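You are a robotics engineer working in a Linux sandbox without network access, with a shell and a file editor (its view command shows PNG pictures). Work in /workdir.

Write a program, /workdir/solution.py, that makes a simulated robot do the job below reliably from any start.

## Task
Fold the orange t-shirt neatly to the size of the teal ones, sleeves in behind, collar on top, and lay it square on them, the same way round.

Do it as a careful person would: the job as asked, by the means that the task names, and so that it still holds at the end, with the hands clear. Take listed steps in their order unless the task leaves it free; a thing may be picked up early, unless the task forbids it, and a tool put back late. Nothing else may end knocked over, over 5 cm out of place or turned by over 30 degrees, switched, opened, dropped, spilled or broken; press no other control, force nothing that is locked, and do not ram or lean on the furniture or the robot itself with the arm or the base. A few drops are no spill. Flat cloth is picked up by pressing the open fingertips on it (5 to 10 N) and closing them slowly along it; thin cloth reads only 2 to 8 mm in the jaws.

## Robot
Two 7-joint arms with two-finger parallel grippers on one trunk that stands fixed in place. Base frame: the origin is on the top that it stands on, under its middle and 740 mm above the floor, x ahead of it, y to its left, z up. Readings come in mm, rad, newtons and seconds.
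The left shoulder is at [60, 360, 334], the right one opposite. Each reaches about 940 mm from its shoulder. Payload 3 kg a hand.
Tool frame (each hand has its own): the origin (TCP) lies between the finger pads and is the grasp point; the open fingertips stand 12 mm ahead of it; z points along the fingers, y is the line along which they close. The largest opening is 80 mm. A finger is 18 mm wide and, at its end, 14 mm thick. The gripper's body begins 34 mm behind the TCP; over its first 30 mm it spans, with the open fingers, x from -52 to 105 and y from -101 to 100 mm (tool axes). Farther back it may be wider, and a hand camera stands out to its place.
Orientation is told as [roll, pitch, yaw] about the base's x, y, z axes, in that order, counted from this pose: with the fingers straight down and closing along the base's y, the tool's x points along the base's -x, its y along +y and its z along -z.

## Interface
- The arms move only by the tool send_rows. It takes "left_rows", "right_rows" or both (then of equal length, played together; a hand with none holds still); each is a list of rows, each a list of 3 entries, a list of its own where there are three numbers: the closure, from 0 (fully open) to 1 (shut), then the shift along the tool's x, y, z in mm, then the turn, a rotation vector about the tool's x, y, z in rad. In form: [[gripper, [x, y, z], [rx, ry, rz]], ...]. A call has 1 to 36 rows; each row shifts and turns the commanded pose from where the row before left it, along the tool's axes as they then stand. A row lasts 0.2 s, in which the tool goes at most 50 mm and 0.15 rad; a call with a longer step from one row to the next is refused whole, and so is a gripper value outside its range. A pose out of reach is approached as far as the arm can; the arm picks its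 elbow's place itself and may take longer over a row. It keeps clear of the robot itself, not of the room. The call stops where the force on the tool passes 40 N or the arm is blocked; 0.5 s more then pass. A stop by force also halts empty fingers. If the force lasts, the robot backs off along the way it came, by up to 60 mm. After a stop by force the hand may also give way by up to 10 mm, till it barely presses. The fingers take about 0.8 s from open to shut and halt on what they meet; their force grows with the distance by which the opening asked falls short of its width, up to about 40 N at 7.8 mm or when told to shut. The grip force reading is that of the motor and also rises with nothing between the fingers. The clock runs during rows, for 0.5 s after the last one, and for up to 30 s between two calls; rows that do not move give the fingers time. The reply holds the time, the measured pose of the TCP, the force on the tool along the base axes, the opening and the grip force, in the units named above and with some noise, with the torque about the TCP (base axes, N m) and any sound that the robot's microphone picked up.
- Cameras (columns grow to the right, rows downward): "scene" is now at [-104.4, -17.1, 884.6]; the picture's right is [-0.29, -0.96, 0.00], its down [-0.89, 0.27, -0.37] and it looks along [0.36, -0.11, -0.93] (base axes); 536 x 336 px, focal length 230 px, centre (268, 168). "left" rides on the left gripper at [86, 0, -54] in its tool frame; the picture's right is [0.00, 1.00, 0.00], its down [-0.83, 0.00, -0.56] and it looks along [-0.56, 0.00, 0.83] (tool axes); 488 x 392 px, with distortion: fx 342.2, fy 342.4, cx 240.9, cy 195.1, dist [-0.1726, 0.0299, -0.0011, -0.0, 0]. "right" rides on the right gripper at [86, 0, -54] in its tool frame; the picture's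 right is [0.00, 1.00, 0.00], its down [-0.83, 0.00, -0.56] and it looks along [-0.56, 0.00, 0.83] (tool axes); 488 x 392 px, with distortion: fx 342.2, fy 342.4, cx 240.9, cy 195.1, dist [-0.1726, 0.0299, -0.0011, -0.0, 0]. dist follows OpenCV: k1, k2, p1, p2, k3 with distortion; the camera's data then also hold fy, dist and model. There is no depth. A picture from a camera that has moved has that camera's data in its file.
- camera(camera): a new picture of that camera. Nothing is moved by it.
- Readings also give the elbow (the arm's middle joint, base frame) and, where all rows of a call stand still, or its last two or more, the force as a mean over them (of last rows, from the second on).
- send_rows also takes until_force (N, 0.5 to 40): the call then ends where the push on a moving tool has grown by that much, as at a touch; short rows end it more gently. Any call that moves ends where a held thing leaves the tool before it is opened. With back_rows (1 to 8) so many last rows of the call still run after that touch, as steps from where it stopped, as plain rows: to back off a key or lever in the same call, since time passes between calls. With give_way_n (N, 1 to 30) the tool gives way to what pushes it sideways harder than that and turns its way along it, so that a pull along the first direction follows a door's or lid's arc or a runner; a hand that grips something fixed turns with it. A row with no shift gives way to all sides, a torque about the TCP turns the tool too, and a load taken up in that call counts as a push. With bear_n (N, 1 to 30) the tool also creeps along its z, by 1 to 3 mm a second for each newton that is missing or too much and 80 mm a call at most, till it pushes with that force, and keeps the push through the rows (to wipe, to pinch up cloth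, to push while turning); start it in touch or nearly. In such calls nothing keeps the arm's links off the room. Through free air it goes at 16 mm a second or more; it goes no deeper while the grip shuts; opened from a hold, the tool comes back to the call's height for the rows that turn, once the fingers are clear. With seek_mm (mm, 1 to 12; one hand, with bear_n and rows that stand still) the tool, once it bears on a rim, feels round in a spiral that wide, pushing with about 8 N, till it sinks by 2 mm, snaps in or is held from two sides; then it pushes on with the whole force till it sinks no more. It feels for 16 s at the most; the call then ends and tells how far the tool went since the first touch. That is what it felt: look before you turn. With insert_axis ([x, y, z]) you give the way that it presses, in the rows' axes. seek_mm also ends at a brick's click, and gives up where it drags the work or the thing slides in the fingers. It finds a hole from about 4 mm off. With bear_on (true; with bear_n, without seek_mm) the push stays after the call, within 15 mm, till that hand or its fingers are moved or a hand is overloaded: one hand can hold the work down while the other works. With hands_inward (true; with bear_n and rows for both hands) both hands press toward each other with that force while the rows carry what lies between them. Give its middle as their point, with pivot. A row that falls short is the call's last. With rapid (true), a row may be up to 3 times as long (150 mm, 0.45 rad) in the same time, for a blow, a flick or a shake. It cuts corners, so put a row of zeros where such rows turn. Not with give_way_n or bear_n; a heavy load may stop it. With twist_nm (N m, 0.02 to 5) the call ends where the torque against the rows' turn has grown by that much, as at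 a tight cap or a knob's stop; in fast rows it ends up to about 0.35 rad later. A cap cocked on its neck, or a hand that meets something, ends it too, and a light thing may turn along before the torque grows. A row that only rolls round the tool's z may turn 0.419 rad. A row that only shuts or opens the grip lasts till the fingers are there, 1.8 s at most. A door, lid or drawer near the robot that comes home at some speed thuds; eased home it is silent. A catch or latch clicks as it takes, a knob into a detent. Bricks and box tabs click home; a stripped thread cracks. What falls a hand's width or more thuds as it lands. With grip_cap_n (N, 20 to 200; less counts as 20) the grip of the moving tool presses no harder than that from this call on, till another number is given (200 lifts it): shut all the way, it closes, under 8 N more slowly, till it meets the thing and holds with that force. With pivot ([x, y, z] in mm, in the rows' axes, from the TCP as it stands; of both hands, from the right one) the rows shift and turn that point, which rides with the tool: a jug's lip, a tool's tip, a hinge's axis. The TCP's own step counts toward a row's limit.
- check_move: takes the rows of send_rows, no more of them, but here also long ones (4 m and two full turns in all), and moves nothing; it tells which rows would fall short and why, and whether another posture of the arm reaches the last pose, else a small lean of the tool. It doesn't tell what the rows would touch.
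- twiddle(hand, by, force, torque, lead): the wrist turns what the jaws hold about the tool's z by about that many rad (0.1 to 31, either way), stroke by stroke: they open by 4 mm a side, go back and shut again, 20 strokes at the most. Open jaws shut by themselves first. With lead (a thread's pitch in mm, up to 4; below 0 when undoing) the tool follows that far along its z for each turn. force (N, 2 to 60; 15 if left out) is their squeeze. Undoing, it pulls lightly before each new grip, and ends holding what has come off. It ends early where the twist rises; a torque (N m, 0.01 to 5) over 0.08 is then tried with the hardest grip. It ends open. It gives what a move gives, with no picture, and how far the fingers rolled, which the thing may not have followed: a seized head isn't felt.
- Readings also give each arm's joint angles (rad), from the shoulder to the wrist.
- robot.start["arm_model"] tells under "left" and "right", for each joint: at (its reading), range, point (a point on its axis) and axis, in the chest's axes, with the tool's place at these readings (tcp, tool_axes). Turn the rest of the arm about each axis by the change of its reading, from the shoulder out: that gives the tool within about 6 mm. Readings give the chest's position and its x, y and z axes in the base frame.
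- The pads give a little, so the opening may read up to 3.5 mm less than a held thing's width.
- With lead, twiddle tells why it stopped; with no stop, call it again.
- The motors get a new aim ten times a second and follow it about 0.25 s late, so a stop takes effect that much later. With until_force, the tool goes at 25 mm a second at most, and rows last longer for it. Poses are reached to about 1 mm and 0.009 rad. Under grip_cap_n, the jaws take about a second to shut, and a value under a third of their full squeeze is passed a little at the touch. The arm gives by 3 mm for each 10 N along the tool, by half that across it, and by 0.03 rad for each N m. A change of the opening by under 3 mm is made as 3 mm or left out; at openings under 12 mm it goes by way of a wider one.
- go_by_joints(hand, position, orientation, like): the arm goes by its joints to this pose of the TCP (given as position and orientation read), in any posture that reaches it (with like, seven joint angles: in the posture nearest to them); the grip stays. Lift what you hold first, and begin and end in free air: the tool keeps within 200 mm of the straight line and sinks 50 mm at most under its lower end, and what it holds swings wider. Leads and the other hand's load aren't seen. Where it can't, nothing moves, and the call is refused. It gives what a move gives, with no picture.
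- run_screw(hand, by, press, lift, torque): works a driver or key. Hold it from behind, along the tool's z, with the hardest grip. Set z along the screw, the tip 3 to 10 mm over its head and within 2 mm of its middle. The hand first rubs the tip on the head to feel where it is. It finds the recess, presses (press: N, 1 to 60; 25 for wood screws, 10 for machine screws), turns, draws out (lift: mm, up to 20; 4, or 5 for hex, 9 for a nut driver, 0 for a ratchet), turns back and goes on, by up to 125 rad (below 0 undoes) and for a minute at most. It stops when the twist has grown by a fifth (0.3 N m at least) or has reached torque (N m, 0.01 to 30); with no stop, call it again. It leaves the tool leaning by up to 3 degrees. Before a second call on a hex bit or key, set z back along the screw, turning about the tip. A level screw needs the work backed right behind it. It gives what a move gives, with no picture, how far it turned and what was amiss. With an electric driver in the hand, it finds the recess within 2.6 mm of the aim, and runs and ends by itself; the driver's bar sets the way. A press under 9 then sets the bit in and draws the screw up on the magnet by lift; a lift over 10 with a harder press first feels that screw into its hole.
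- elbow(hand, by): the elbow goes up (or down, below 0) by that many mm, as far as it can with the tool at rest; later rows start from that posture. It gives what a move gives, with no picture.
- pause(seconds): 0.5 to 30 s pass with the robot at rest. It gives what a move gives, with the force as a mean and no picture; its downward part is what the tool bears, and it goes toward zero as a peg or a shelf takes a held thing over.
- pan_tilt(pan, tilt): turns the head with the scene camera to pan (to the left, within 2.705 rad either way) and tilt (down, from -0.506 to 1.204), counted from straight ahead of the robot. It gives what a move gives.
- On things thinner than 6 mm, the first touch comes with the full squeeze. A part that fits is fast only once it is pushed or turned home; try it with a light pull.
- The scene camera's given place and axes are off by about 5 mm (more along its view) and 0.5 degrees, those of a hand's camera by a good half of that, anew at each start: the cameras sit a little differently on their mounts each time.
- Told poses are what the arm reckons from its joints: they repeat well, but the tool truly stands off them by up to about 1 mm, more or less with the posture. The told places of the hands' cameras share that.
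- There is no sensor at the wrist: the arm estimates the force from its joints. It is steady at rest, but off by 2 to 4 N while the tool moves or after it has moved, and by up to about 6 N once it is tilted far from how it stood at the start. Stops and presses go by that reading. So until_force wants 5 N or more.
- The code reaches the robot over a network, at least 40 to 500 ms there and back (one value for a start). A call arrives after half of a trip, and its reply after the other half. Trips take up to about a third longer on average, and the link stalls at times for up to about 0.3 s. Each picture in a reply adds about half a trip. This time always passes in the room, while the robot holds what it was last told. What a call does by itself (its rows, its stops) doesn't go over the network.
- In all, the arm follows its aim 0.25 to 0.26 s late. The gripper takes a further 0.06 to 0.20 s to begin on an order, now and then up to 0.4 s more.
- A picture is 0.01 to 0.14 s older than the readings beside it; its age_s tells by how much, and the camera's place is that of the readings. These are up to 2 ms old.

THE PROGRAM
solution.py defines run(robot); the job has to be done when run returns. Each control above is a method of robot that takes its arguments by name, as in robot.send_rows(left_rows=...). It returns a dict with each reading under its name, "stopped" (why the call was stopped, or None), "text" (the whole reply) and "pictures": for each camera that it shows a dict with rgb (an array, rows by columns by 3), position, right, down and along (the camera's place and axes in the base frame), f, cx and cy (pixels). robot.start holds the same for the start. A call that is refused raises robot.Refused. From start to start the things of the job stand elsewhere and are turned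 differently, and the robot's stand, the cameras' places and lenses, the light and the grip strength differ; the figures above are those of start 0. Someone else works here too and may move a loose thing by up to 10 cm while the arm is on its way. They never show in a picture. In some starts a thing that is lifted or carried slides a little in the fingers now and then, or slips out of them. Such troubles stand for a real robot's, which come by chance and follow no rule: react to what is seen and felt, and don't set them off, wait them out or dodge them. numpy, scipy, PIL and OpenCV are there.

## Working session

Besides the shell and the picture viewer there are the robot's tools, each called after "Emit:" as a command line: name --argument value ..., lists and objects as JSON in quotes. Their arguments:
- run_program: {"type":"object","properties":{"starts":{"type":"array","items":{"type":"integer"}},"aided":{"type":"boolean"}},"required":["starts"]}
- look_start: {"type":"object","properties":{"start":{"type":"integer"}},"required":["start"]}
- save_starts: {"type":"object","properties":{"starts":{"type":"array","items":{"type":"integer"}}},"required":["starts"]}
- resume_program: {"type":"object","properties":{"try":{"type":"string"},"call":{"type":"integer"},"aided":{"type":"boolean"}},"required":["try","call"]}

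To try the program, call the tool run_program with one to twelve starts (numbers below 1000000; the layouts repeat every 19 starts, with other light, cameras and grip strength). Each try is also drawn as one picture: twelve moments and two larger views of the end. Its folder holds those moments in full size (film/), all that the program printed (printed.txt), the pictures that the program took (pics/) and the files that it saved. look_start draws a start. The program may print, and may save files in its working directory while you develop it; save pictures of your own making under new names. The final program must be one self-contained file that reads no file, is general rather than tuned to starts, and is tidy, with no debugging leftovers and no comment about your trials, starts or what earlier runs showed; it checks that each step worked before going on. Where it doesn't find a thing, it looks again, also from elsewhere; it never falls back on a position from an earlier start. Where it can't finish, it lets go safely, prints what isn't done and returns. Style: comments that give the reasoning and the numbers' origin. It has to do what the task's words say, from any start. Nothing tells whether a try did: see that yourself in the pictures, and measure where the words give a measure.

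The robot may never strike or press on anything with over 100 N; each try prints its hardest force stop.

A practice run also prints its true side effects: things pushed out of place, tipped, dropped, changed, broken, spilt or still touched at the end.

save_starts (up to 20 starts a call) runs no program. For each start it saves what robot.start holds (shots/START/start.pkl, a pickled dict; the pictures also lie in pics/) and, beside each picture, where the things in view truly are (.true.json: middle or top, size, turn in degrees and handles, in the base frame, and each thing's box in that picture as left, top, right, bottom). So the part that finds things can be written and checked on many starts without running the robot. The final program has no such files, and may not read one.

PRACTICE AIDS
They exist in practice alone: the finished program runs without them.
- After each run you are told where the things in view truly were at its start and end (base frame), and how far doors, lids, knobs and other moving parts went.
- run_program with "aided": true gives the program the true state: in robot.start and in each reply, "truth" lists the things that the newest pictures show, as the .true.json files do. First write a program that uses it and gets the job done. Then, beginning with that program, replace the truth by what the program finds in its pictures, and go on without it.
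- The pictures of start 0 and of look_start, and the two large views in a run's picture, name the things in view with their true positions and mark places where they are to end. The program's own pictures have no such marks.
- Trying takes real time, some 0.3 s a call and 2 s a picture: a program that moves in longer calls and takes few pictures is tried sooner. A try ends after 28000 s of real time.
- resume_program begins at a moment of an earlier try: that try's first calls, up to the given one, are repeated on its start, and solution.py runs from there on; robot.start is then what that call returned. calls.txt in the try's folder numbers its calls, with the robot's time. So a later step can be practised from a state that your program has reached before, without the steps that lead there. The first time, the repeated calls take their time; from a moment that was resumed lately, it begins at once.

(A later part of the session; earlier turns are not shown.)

View /tmp/m0.png

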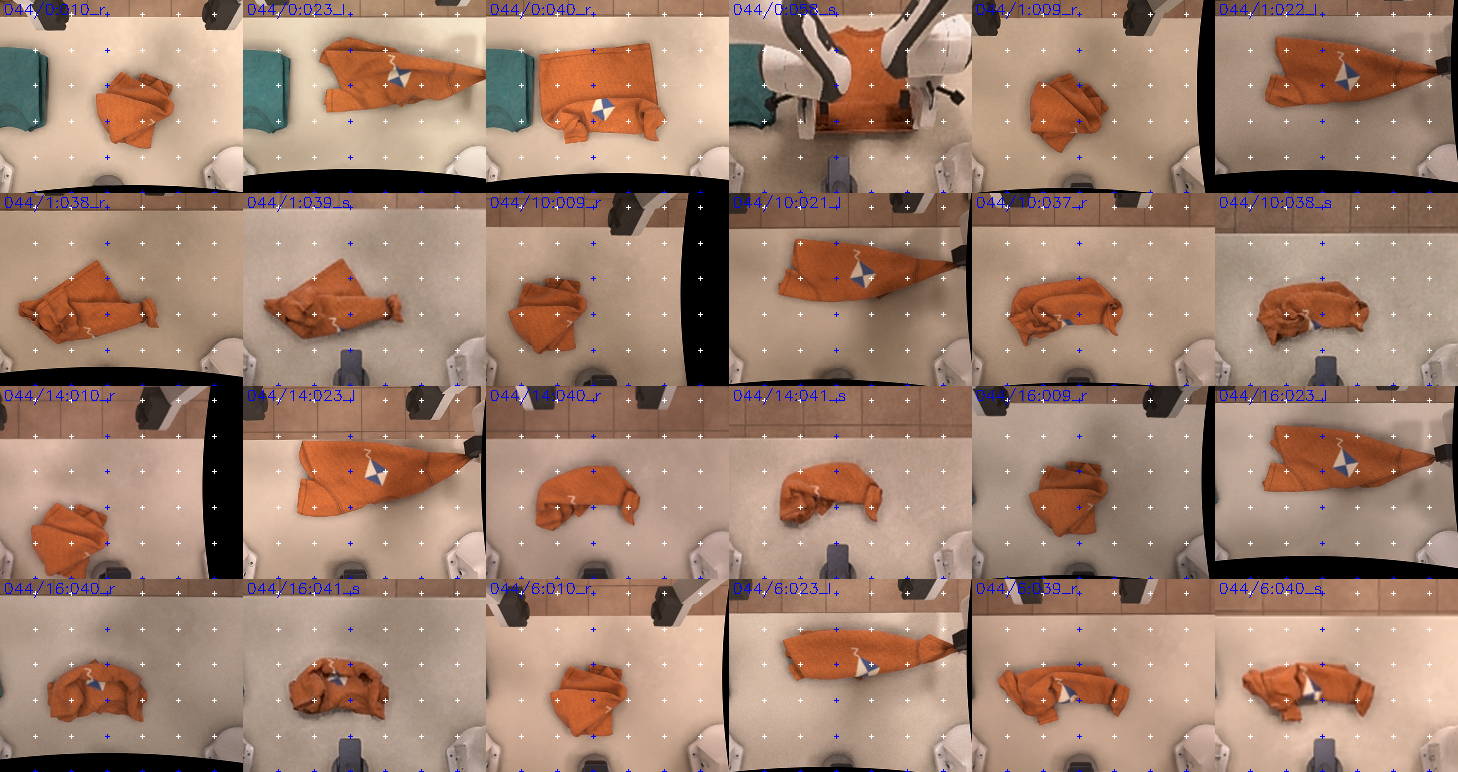

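```bash
cd /workdir/src; wc -l *.py; cat a_base.py b_see.py
```

```text
  111 a_base.py
  149 b_see.py
  159 c_arms.py
  594 core.py
  175 d_spread.py
   10 t1.py
    8 t2.py
   26 z_dev.py
 1232 total
import cv2
import numpy as np
from scipy import ndimage
from scipy.spatial.transform import Rotation

# Lengths are in mm and angles in rad, in the base frame. A hand's place is
# that of its fingertips, which stand 12 mm ahead of the TCP.
SIDE = {"left": 1, "right": -1}
SHOULDER = {"left": np.array([60.0, 360.0]), "right": np.array([60.0, -360.0])}
TIP = 12.0
DOWN = np.diag([-1.0, 1.0, -1.0])  # tool axes with the fingers straight down
CAMERA_OUT = -np.pi / 2           # times SIDE: the yaw in the middle of the wrist's range


class Trouble(Exception):
    """A step did not give what the next one needs."""


# ---------------------------------------------------------------- geometry

def vec(*values):
    return np.array(values, float)


def norm(v):
    return float(np.linalg.norm(v))


def unit(v):
    return np.asarray(v, float) / max(norm(v), 1e-9)


def heading(v):
    return float(np.arctan2(v[1], v[0]))


def way(angle):
    return vec(np.cos(angle), np.sin(angle))


def left_of(v):
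    return vec(-v[1], v[0])


def wrap(angle):
    return (angle + np.pi) % (2 * np.pi) - np.pi


def other(hand):
    return "right" if hand == "left" else "left"


def tool_axes(roll=0.0, pitch=0.0, yaw=0.0):
    return Rotation.from_euler("xyz", [roll, pitch, yaw]).as_matrix() @ DOWN


def lean(toward, angle):
    """The turn that tips the wrist over the fingertips toward a direction."""
    return Rotation.from_rotvec(angle * vec(*left_of(toward), 0)).as_matrix()


def posture(hand, tip, axes):
    """Joint angles with the elbow up, for a wrist that leans in the arm's plane.

    From the arm model: the last joints lie 219 mm behind the fingertips and
    88 mm aside; upper arm and forearm span 326.6 and 392.8 mm, and their
    offsets at the elbow add 0.255 and 0.467 rad.
    """
    wrist = vec(*tip) - 219 * axes[:, 2] - [*SHOULDER[hand], 334]
    swing = heading(wrist)
    tilt = np.arctan2(-axes[:2, 2] @ way(swing), -axes[2, 2])
    out, up = norm(wrist[:2]) - 88 * np.cos(tilt), wrist[2] + 88 * np.sin(tilt)
    upper, fore, span = 326.6, 392.8, np.hypot(out, up)

    def corner(a, b, opposite):
        return np.arccos(np.clip((a * a + b * b - opposite ** 2) / (2 * a * b), -1, 1))

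    q4 = np.pi + 0.467 - corner(upper, fore, span)
    q2 = np.pi / 2 - np.arctan2(up, out) - corner(upper, span, fore) - 0.255
    yaw = heading(-(lean(way(swing), -tilt) @ axes)[:, 0])
    q7 = wrap(SIDE[hand] * (yaw - swing) + np.pi / 4) - np.pi / 4
    return [float(q) for q in (-SIDE[hand] * swing, q2, 0, q4, 0, np.pi - q2 - q4 + tilt, q7)]


def eased(hand, tip, axes, toward=None, least=0.0):
    """Lean the wrist away from the shoulder till the elbow (stop: 3.04) has room."""
    if toward is None:
        toward = unit(vec(*tip[:2]) - SHOULDER[hand])
    for angle in np.arange(least, 0.8, 0.03):
        leaning = lean(toward, angle) @ axes
        if posture(hand, tip, leaning)[3] < 2.92:
            break
    return leaning


def trail(height, length):
    """How far behind the hands the end of a dragged cloth lies.

    The hanging part is a catenary, held taut by the friction (0.3) of the part
    that lies.
    """
    lying = np.linspace(1, length, 400)
    a = 0.3 * lying
    i = np.argmin(abs(lying + np.sqrt(height ** 2 + 2 * a * height) - length))
    return lying[i] + a[i] * np.arccosh(1 + height / a[i])


def height_for(distance, length):
    return min(range(40, int(length), 5), key=lambda z: abs(trail(z, length) - distance))


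# ------------------------------------------------------------------ seeing

CELL = 2.0                   # mm a cell in the views from above
CORNER = vec(-240.0, -800.0)  # base x, y of cell 0, 0; rows run along x
CELLS = (500, 830)


def project(picture, points):
    """Pixels of base-frame points; far outside the picture where it can't see them."""
    rays = points - np.asarray(picture["position"])
    depth = rays @ np.asarray(picture["along"])
    x, y = (rays @ np.asarray(picture[k]) / np.maximum(depth, 1e-3) for k in ("right", "down"))
    r2 = np.minimum(x * x + y * y, 99)
    if "dist" in picture:
        k1, k2, p1, p2, k3 = picture["dist"]
        k = 1 + r2 * (k1 + r2 * (k2 + r2 * k3))
        x, y = (x * k + 2 * p1 * x * y + p2 * (r2 + 2 * x * x),
                y * k + 2 * p2 * x * y + p1 * (r2 + 2 * y * y))
    pixels = np.stack([picture["cx"] + picture["f"] * x,
                       picture["cy"] + picture.get("fy", picture["f"]) * y], -1)
    pixels[(depth < 1) | (r2 > (1.3 if "dist" in picture else 9))] = -1e4
    return pixels.astype(np.float32)


def sample(picture, places, height):
    """Colours of a 2-D array of x, y places at a height; black where unseen."""
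    points = np.concatenate([places, np.full(places.shape[:-1] + (1,), float(height))], -1)
    pixels = project(picture, points)
    return cv2.remap(picture["rgb"], pixels[..., 0], pixels[..., 1], cv2.INTER_LINEAR).astype(np.float32)


def disc(radius):
    size = 2 * int(round(radius / CELL)) + 1
    return cv2.getStructuringElement(cv2.MORPH_ELLIPSE, (size, size))


def morph(mask, operation, radius):
    return cv2.morphologyEx(mask.astype(np.uint8), operation, disc(radius)) > 0


def places_of(mask):
    return CORNER + CELL * np.argwhere(mask)


def at(grid, places):
    cells = np.rint((np.asarray(places) - CORNER) / CELL).astype(int)
    cells = np.clip(cells, 0, np.array(CELLS) - 1)
    return grid[cells[..., 0], cells[..., 1]]


PLACES = CORNER + CELL * np.moveaxis(np.indices(CELLS), 0, -1)


class Patch:
    """The largest piece of a mask, with its holes (a print, a shadow) filled."""

    def __init__(self, mask):
        labels, count = ndimage.label(morph(morph(mask, cv2.MORPH_OPEN, 2), cv2.MORPH_CLOSE, 3))
        self.area = 0.0
        self.mask = np.zeros(CELLS, bool)
        if not count:
            return
        self.mask = ndimage.binary_fill_holes(labels == 1 + np.argmax(np.bincount(labels.ravel())[1:]))
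        self.points = places_of(self.mask)
        self.area = len(self.points) * CELL ** 2
        self.middle = self.points.mean(0)
        rings, _ = cv2.findContours(self.mask.astype(np.uint8), cv2.RETR_EXTERNAL, cv2.CHAIN_APPROX_NONE)
        ring = CORNER + CELL * max(rings, key=len)[:, 0, ::-1]
        if np.sum(ring[:, 0] * np.roll(ring[:, 1], -1) - ring[:, 1] * np.roll(ring[:, 0], -1)) < 0:
            ring = ring[::-1]
        ring = ndimage.gaussian_filter1d(ring, 1.0, axis=0, mode="wrap")
        ring = np.vstack([ring, ring[:1]])
        run = np.r_[0, np.cumsum(np.linalg.norm(np.diff(ring, axis=0), axis=1))]
        even = np.arange(0, run[-1], CELL)
        self.outline = np.stack([np.interp(even, run, c) for c in ring.T], -1)  # anticlockwise

    def extreme(self, direction):
        return self.outline[np.argmax(self.outline @ direction)]

    def inward(self, place, radius=45):
        """From a place on the outline toward the cloth around it."""
        near = self.points[np.linalg.norm(self.points - place, axis=1) < radius]
        return unit(near.mean(0) - place)

    def corners(self, least=0.8):
        """Indices into the outline where it turns outward sharply, over 24 mm each way."""
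        before = self.outline - np.roll(self.outline, 12, 0)
        after = np.roll(self.outline, -12, 0) - self.outline
        bend = wrap(np.arctan2(after[:, 1], after[:, 0]) - np.arctan2(before[:, 1], before[:, 0]))
        peak = ndimage.maximum_filter1d(bend, 21, mode="wrap")
        return np.flatnonzero((bend == peak) & (bend > least))


class View:
    """A picture laid flat at one height and sorted by colour.

    Ratios of the channels hardly change with the light. In logs of red to green
    and green to blue, the table has about 0.15, 0.1, the floor 0.3, 0.2, the
    orange cloth 0.65, 0.6 and the teal cloth -0.4, 0.
    """

    def __init__(self, picture, height=3.0):
        self.picture = picture
        self.rgb = sample(picture, PLACES, height)
        self.seen = morph(self.rgb.max(-1) > 0, cv2.MORPH_ERODE, 4)
        red, green, blue = np.moveaxis(np.log(cv2.GaussianBlur(self.rgb, (0, 0), 0.6) + 4), -1, 0)
        self.warmth = red - blue
        self.light = green
        self.orange = self.seen & (red - green > 0.42) & (self.warmth > 0.8)
        self.teal = self.seen & (red - green < -0.14) & (green - blue > -0.15)

    def far_edge(self):
        """Where the table ends ahead, and whether it ends in free air.

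        The robot stands square to the table, so the edge is a step that most of
        a row shows: to the warmer floor, or else to the shade at a wall's foot.
        """
        x = PLACES[:, 0, 0]
        plain = (self.seen & ~morph(self.orange | self.teal, cv2.MORPH_DILATE, 8)
                 & (abs(PLACES[..., 1]) < 330) & (PLACES[..., 0] > 230))
        both = plain[:-6] & plain[6:]
        rows = np.flatnonzero(both.sum(1) > 80)

        def step(grid):
            return np.array([np.median((grid[r + 6] - grid[r])[both[r]]) for r in rows])

        warmer, darker = step(self.warmth), -step(self.light)
        free = warmer.max() > 0.1
        rise = warmer if free else darker
        strong = np.flatnonzero(rise > 0.6 * rise.max())
        return float(np.mean(x[rows[strong[strong < strong[0] + 8]] + 3])), bool(free)


def stitching(view, cloth):
    """How plainly a line of stitches runs 9 to 24 mm inside each point of the outline.

    Cuffs and the hem have one, folds do not. The darkness of the line against
    its two sides is averaged over 44 mm of the outline.
    """
    along = np.roll(cloth.outline, -5, 0) - np.roll(cloth.outline, 5, 0)
    along /= np.linalg.norm(along, axis=1, keepdims=True) + 1e-9
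    depths = np.arange(5.0, 29.0)
    inside = cloth.outline[:, None] + depths[None, :, None] * (along @ [[0, 1], [-1, 0]])[:, None]
    red = np.log(sample(view.picture, inside, 3)[..., 0] + 4)
    line = np.minimum(red[:, :-8], red[:, 8:]) - red[:, 4:-4]
    line = ndimage.maximum_filter1d(np.clip(line, -0.1, 0.12), 3, axis=1)
    return ndimage.uniform_filter1d(line, 22, axis=0, mode="wrap").max(1)
```

```bash
cd /workdir/src; cat c_arms.py d_spread.py z_dev.py t1.py mk.sh
```

```text
# ------------------------------------------------------------------ moving

class Arms:
    """Turns waypoints into rows and keeps track of what the hands were told."""

    def __init__(self, robot):
        self.robot = robot
        self.last = robot.start
        self.aim = {hand: self.pose(hand) for hand in SIDE}
        self.told = {hand: self.gap(hand) if self.gap(hand) > 20 else 0.0 for hand in SIDE}

    def pose(self, hand):
        axes = tool_axes(*self.last[hand + "_orientation"])
        return vec(*self.last[hand + "_position"]) + TIP * axes[:, 2], axes

    def gap(self, hand):
        return self.last[hand + "_finger_gap"]

    def holds(self, hand):
        """Shut on nothing the jaws read 0; on one fold of this cloth, over 1 mm."""
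        return self.told[hand] == 0 and 0.6 < self.gap(hand) < 20

    def picture(self, camera):
        return self.robot.camera(camera=camera)["pictures"][camera]

    def _steps(self, ways, pace):
        """Cut waypoints (tip, axes, opening, least rows; None keeps) into rows."""
        now = {hand: (*self.aim[hand], self.told[hand]) for hand in ways}
        steps = {hand: [] for hand in ways}
        for points in zip(*ways.values()):
            count, legs = 1, {}
            for hand, point in zip(ways, points):
                *goal, least = (list(point) + [None] * 3)[:4]
                tip, axes, opening = (old if new is None else new for old, new in zip(now[hand], goal))
                tip = vec(*tip)
                turn = Rotation.from_matrix(now[hand][1].T @ axes).as_rotvec()
                count = max(count, least or 1, norm(tip - now[hand][0]) / pace, norm(turn) / 0.14)
                legs[hand] = (now[hand], tip, turn, opening)
                now[hand] = (tip, axes, opening)
            count = int(np.ceil(count))
            for hand, ((tip0, axes0, opening0), tip, turn, opening) in legs.items():
                for part in np.arange(1, count + 1) / count:
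                    steps[hand].append((tip0 + (tip - tip0) * part,
                                        axes0 @ Rotation.from_rotvec(turn * part).as_matrix(),
                                        opening0 + (opening - opening0) * part))
        return steps

    def _rows(self, hand, steps):
        tip0, axes0 = self.aim[hand]
        rows = []
        for tip, axes, opening in steps:
            shift = tip - TIP * axes[:, 2] - (tip0 - TIP * axes0[:, 2])
            rows.append([float(np.clip(1 - opening / 80, 0, 1)), (axes0.T @ shift).tolist(),
                         Rotation.from_matrix(axes0.T @ axes).as_rotvec().tolist()])
            tip0, axes0 = tip, axes
        return rows

    def can(self, ways):
        steps = self._steps(ways, 1e4)
        reply = self.robot.check_move(**{hand + "_rows": self._rows(hand, s[:36]) for hand, s in steps.items()})
        return "every row is in reach" in reply["text"]

    def move(self, ways, pace=44, slack=12):
        """Follow the waypoints; a call that ends early is taken up where it ended, once."""
        steps = self._steps(ways, pace)
        while any(steps.values()):
            part = {hand: s[:36] for hand, s in steps.items()}
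            steps = {hand: s[36:] for hand, s in steps.items()}
            self.last = self.robot.send_rows(**{hand + "_rows": self._rows(hand, s) for hand, s in part.items()})
            miss = max(norm(self.pose(hand)[0] - s[-1][0]) for hand, s in part.items())
            for hand, s in part.items():
                self.aim[hand], self.told[hand] = s[-1][:2], s[-1][2]
            if self.last["stopped"] or miss > slack:
                for hand in part:
                    self.aim[hand] = self.pose(hand)
                raise Trouble(self.last["stopped"] or "a hand fell short of its goal")

    def carry(self, ways, pace=36):
        self.move(ways, pace, slack=25)
        if not all(self.holds(hand) for hand in ways):
            raise Trouble("the cloth slipped out of the fingers")

    def jump(self, hand, tip, axes):
        """Go through free air by the joints, into the elbow-up posture."""
        tip = vec(*tip)
        try:
            self.last = self.robot.go_by_joints(
                hand=hand, position=(tip - TIP * axes[:, 2]).tolist(),
                orientation=Rotation.from_matrix(axes @ DOWN).as_euler("xyz").tolist(),
                like=posture(hand, tip, axes))
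        except self.robot.Refused:
            return False
        there = norm(self.pose(hand)[0] - tip) < 10
        self.aim[hand] = (tip, axes) if there else self.pose(hand)
        return there

    def park(self, hand):
        """Out to the hand's own side, clear of the other arm and of its camera's view."""
        tip = vec(440, SIDE[hand] * 480, 320)
        if norm(self.pose(hand)[0] - tip) > 20:
            self.jump(hand, tip, tool_axes(yaw=-SIDE[hand] * 0.5))

    def grips(self, hand, place, across, yaw):
        """Tool axes that close level along a direction at a place, nearest to a yaw first."""
        found = []
        for turned in (heading(across) - np.pi / 2, heading(across) + np.pi / 2):
            toward = left_of(across) * np.sign(left_of(across) @ (place - SHOULDER[hand]))
            axes = eased(hand, (*place, 40), tool_axes(yaw=turned), toward)
            joints = posture(hand, (*place, 0), axes)
            # The camera stands out 105 mm, 66 mm behind the fingertips: it has to
            # clear the table and the head's mast.
            camera = vec(*place, 0) + 105 * axes[:, 0] - 66 * axes[:, 2]
            if joints[3] < 3.0 and camera[2] > 22 and axes[2, 2] < -0.8 and -3.0 < joints[6] < 1.7:
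                found.append((abs(wrap(turned - yaw)) + 9 * (norm(camera[:2]) < 110), axes))
        return [axes for _, axes in sorted(found, key=lambda pair: pair[0])]

    def hover(self, hand, place, across, yaw=None):
        """Bring a hand over a place, closing along a direction or as near to it as it can."""
        yaw = SIDE[hand] * CAMERA_OUT if yaw is None else yaw
        for turn in (0, 0.35, -0.35, 0.7, -0.7, 1.1, -1.1, 1.57):
            for axes in self.grips(hand, place, way(heading(across) + turn), yaw):
                if self.jump(hand, (*place, 120), axes) and self.can({hand: [((*place, 0),)]}):
                    return
        raise Trouble("the %s hand can't reach the cloth there" % hand)

    def pinch(self, places, opening):
        """From above: press the open fingertips on the cloth with 5 to 10 N and close them.

        The arm gives 3 mm for 10 N, so a goal level with the table presses about
        right; where the force has not risen the hand goes a little deeper.
        """
        level = {hand: 1 + 9 * abs(self.aim[hand][1][2, 0]) for hand in places}
        self.move({hand: [((*p, level[hand] + 50), None, opening), ((*p, level[hand] + 13),)]
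                   for hand, p in places.items()})
        free = {hand: self.last[hand + "_ft_force"][2] for hand in places}
        try:
            self.move({hand: [((*p, level[hand]), None, None, 2), (None,)] for hand, p in places.items()})
            for _ in range(2):
                light = {hand: self.last[hand + "_ft_force"][2] - free[hand] < 3 for hand in places}
                if any(light.values()):
                    self.move({hand: [(self.aim[hand][0] - [0, 0, 2 * light[hand]],), (None,)] for hand in places})
        except Trouble:
            pass  # thick cloth stopped the hand early: it bears on it all the same
        for _ in range(3):
            try:
                self.move({hand: [(None, None, 0.0)] for hand in places})
            except Trouble:
                pass  # a stop by force halts the fingers, so they are told again
            if max(self.gap(hand) for hand in places) < 16:
                break
        if not all(self.holds(hand) for hand in places):
            raise Trouble("a pinch came up empty")

    def let_go(self, hands, opening=44.0):
        """Open, and rise clear of the cloth, a little toward each hand's own side."""
        self.move({hand: [(None, None, opening), (self.aim[hand][0] + [5, SIDE[hand] * 25, 90],)]
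                   for hand in hands}, slack=40)


# --------------------------------------------------------------- the job

# The flat shirt, as its pictures measure it: from the collar to the hem, across
# the body, and between the places where two hands pinch its cuffs.
LENGTH, WIDTH, CUFF_SPAN = 450.0, 320.0, 430.0
AHEAD = vec(1, 0)


class Job:
    def __init__(self, robot):
        self.arms = Arms(robot)
        self.edge, self.free_edge = 480.0, False
        self.lane = 0.0  # y of the line along which the shirt is laid out

    def look(self, hand, x=None, y=None, z=440):
        """Look straight down from a hand; a pitch of 0.59 undoes its camera's slant."""
        arms = self.arms
        x = max(self.edge - 85, 340) if x is None else x
        y = self.lane if y is None else y
        if not arms.holds(other(hand)):
            arms.park(other(hand))
        if norm(arms.pose(hand)[0] - (x, y, z)) > 30:
            arms.jump(hand, (x, y, z), tool_axes(pitch=0.59))
        view = View(arms.picture(hand))
        on_table = (PLACES[..., 0] > -60) & (PLACES[..., 0] < self.edge + 30)
        return view, Patch(view.orange & on_table)

    def look_at_shirt(self, hand):
        """Find the shirt, then look from right above it, where its heights don't shift its outline."""
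        for y in (self.lane, self.lane + 250, self.lane - 250):
            _, cloth = self.look(hand, y=y)
            if cloth.area > 8000:
                return self.look(hand, max(cloth.middle[0] + 105, 300), cloth.middle[1], 380 + 60 * (cloth.area > 45000))
        raise Trouble("the orange shirt is nowhere to be seen")

    def survey(self):
        """Find the table's far edge and a lane that leaves the sleeves clear of the pile."""
        self.arms.robot.pan_tilt(pan=0.0, tilt=1.15)
        view, _ = self.look("right", 400, 0)
        self.edge, self.free_edge = View(self.arms.picture("scene"), 0).far_edge()
        closer, free = View(view.picture, 0).far_edge()  # the head's camera errs by up to 25 mm
        self.edge = closer if free and abs(closer - self.edge) < 45 else self.edge - 20
        pile = Patch(view.teal)
        if pile.area > 3000 and pile.middle[1] > 0:
            self.lane = float(np.clip(pile.points[:, 1].min() - 235, -130, 0))

    def unmoved(self, hand, cloth, place):
        """Whether the hovering hand still sees the cloth around a place as it was seen."""
        view = View(self.arms.picture(hand))
        near = view.seen & (np.linalg.norm(PLACES - place, axis=-1) < 45) & (view.light > np.log(45))
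        edge = morph(cloth.mask, cv2.MORPH_GRADIENT, 8)
        near &= ~edge
        return near.sum() < 100 or np.mean(view.orange[near] != cloth.mask[near]) < 0.3

    def both(self, points, middle=None):
        """Waypoints (x, half span, z, least lean) for two hands side by side."""
        middle = self.lane if middle is None else middle
        ways = {hand: [] for hand in SIDE}
        last = {hand: self.arms.aim[hand][0] for hand in SIDE}
        for x, half, z, *least in points:
            goal = {hand: vec(x, middle + side * half, z) for hand, side in SIDE.items()}
            count = int(np.ceil(max(max(norm(goal[h] - last[h]) for h in SIDE), 1) / 108))
            for hand, side in SIDE.items():
                for part in np.arange(1, count + 1) / count:
                    tip = last[hand] + (goal[hand] - last[hand]) * part
                    ways[hand].append((tip, eased(hand, tip, tool_axes(yaw=side * CAMERA_OUT), AHEAD, *least)))
            last = goal
        return ways

    def outside(self):
        """An x for the hands at which the cloth hangs free: past the edge, or short of a wall."""
        return self.edge + 60 if self.free_edge else self.edge - 130

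    def loose_corner(self, view, cloth):
        """The corner of a heap that is most likely a cuff's or the hem's: far out and stitched."""
        corners = cloth.corners()
        if not len(corners):
            corners = np.arange(len(cloth.outline))
        stitched = ndimage.maximum_filter1d(stitching(view, cloth), 29, mode="wrap")
        score = np.linalg.norm(cloth.outline[corners] - cloth.middle, axis=1) + 250 * np.minimum(stitched[corners], 0.05)
        return cloth.outline[corners[np.argmax(score)]]

    def take(self, hand, cloth, place, across, opening):
        self.arms.hover(hand, place, across)
        if not self.unmoved(hand, cloth, place):
            raise Trouble("the shirt has been moved")
        self.arms.pinch({hand: place}, opening)

    def take_corner(self, hand, cloth, corner):
        """Pinch across the last 23 mm of a corner, so that no other layer comes along."""
        inward = cloth.inward(corner, 30)
        self.take(hand, cloth, corner + 14 * inward, left_of(inward), 32)

    def draw_out(self, hand):
        """Hang the shirt from one hand and drag it out along the table into a wedge."""
        arms, side = self.arms, SIDE[hand]
        x = min(self.edge - 140, 330)
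        start, end = vec(x, self.lane - side * 120, 500), vec(340, self.lane + side * 300, 60)
        top = vec(max(x, 300), start[1] + side * 50, 570)  # cuff to far hem corner is 535 mm
        points = [(tip, eased(hand, tip, tool_axes(yaw=side * CAMERA_OUT)))
                  for tip in (top, start, (start + end) / 2, end)]
        arms.carry({hand: [(arms.aim[hand][0] + [0, 0, 110],), points[0], (None, None, None, 3)] + points[1:]}, 42)

    def lobes(self, cloth, held):
        """The wedge's farthest point, and the next lobe beside it if there is one.

        Under a held cuff these are the far hem corner and the other sleeve.
        """
        reach = np.linalg.norm(cloth.outline - held, axis=1)
        tops = np.flatnonzero(reach == ndimage.maximum_filter1d(reach, 25, mode="wrap"))
        farthest = cloth.outline[np.argmax(reach)]
        across = left_of(unit(farthest - held))
        beside = [i for i in tops if reach[i] > max(330, reach.max() - 100)
                  and abs((cloth.outline[i] - farthest) @ across) > 70]
        return farthest, cloth.outline[max(beside, key=lambda i: reach[i])] if beside else None

    def take_cuffs(self):
        """Get a cuff into each hand, passing the shirt from corner to farthest corner if need be."""
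        arms, hand = self.arms, "right"
        view, cloth = self.look_at_shirt(hand)
        self.take_corner(hand, cloth, self.loose_corner(view, cloth))
        for _ in range(4):
            self.draw_out(hand)
            held, hand = arms.aim[hand][0][:2], other(hand)
            _, cloth = self.look(hand, y=self.lane + SIDE[hand] * 40, z=420)
            farthest, cuff = self.lobes(cloth, held)
            if cuff is not None:
                inward = cloth.inward(cuff)
                return self.take(hand, cloth, cuff + 17 * inward, inward, 36)
            self.take_corner(hand, cloth, farthest)
            arms.let_go([other(hand)])
            arms.park(other(hand))
        raise Trouble("no second sleeve shows")

    def lay_by_cuffs(self):
        """Stretch the shirt between its cuffs and lay it down with its hem flat near the far edge."""
        arms = self.arms
        half, drop = CUFF_SPAN / 2, 345  # the hem hangs 345 mm under the cuffs
        out, near = self.outside(), 260
        taut = height_for(self.edge - 35 - near, drop) if self.free_edge else 200
        arms.carry(self.both([(min(out, 400), half - 25, 330), (out - 40, half, 430), (out, half, 400)]), 42)
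        dip = [(out, half, 280), (out - 100, half, max(taut, 230))] if self.free_edge else []
        arms.carry(self.both(dip + [(near, half, taut), (215, 130, taut / 2), (170, 100, 45)]))
        arms.let_go(SIDE)

    def hem_corners(self, cloth):
        corners = {hand: cloth.extreme(unit((1.3, side))) for hand, side in SIDE.items()}
        hem = corners["left"] - corners["right"]
        line = np.linspace(corners["right"], corners["left"], 30)
        stray = np.linalg.norm(line[:, None] - cloth.outline[None], axis=-1).min(1).max()
        if abs(norm(hem) - WIDTH) > 75 or stray > 35 or abs(hem[0]) > 110:
            raise Trouble("the hem does not lie open")
        return corners

    def lay_by_hem(self):
        """Hang the shirt from its hem corners and lay it with collar and sleeves flat, far."""
        arms = self.arms
        _, cloth = self.look("right")
        corners = self.hem_corners(cloth)
        inward = {hand: cloth.inward(corner) for hand, corner in corners.items()}
        places = {hand: corners[hand] + 19 * inward[hand] for hand in SIDE}
        arms.jump("right", (400, self.lane - 230, 260), tool_axes(yaw=0.8))
        for hand in SIDE:
            arms.hover(hand, places[hand], inward[hand])
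        arms.pinch(places, 36)
        half = min(norm(places["left"] - places["right"]) / 2 + 4, WIDTH / 2 - 12)
        out, near = self.outside(), 185
        taut = height_for(self.edge - 15 - near, LENGTH - 10)
        arms.carry(self.both([(min(out, 430), half, 120), (min(out, 430), half, 510), (out, half, 500)]), 42)
        dip = [(out, half, 200), (out - 90, half, 70), (max(out - 200, 270), half, 70)] if self.free_edge else []
        arms.carry(self.both(dip + [(near, half, taut), (215, half, 170), (260, half, 105, 0.3),
                                    (200, half, 60, 0.5), (160, half, 26, 0.6)]))
        arms.move({h: [(None, None, 32.0), (arms.aim[h][0] + [-5, side * 25, 25],),
                       (arms.aim[h][0] + [60, side * 30, 110],)] for h, side in SIDE.items()}, slack=40)


# ---- development only
import time as _t
def log(*a):
    with open('log.txt','a') as f: print(*a,file=f)
class Spy:
    def __init__(s,r): s._r=r; s.start=r.start; s.Refused=r.Refused; s.t0=_t.time()
    def __getattr__(s,n):
        f=getattr(s._r,n)
        def g(**k):
            try: L=f(**k)
            except s._r.Refused as e: log('REFUSED',n,k.get('hand'),np.round(k.get('position',0)),str(e)[:160]); raise
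            if n=='camera':
                for t in L.get('truth') or []:
                    if 'orange' in t['name']: log('pic',k['camera'],[[int(x) for x in p] for p in t['own_corners']],t['neck'],t['lies_open'],t['top_z']); break
                else: log('pic',k['camera'])
            elif n=='check_move':
                if 'every row is in reach' not in L['text']: log('CANT',L['text'][:250].replace('\n',' '))
            else:
                hs=[h for h in SIDE if h+'_rows' in k or k.get('hand')==h]
                def one(h):
                    q=L[h+'_joint angles']; R=tool_axes(*L[h+'_orientation'])
                    return '%s %s F%.0f g%.1f u%.0f q%s'%(h[0],np.round(vec(*L[h+'_position'])+12*R[:,2]).astype(int),L[h+'_ft_force'][2],L[h+'_finger_gap'],-10+316*np.sin(q[1])*np.cos(q[0]),np.round(q,1))
                log('jump' if n=='go_by_joints' else n[:4],'t=%.1f r=%.0f'%(L['time'],_t.time()-s.t0),*map(one,hs),(L['stopped'] or '')[:90],*[l[:230] for l in L['text'].split('\n') if 'short' in l])
            return L
        return g
def run(robot):
    j=Job(Spy(robot))
    try:
        j.survey(); log('edge',j.edge,j.free_edge,j.lane)
        j.take_cuffs(); log('== cuffs')
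        j.lay_by_cuffs(); log('== hem')
        j.lay_by_hem(); log('== flat')
        j.look('right')
    except Trouble as e:
        log('TROUBLE',e); j.arms.picture('scene')
cd /workdir/src; cat [a-y]_*.py > core.py; cat core.py z_dev.py $1 > ../solution.py; python -m py_compile ../solution.py
```

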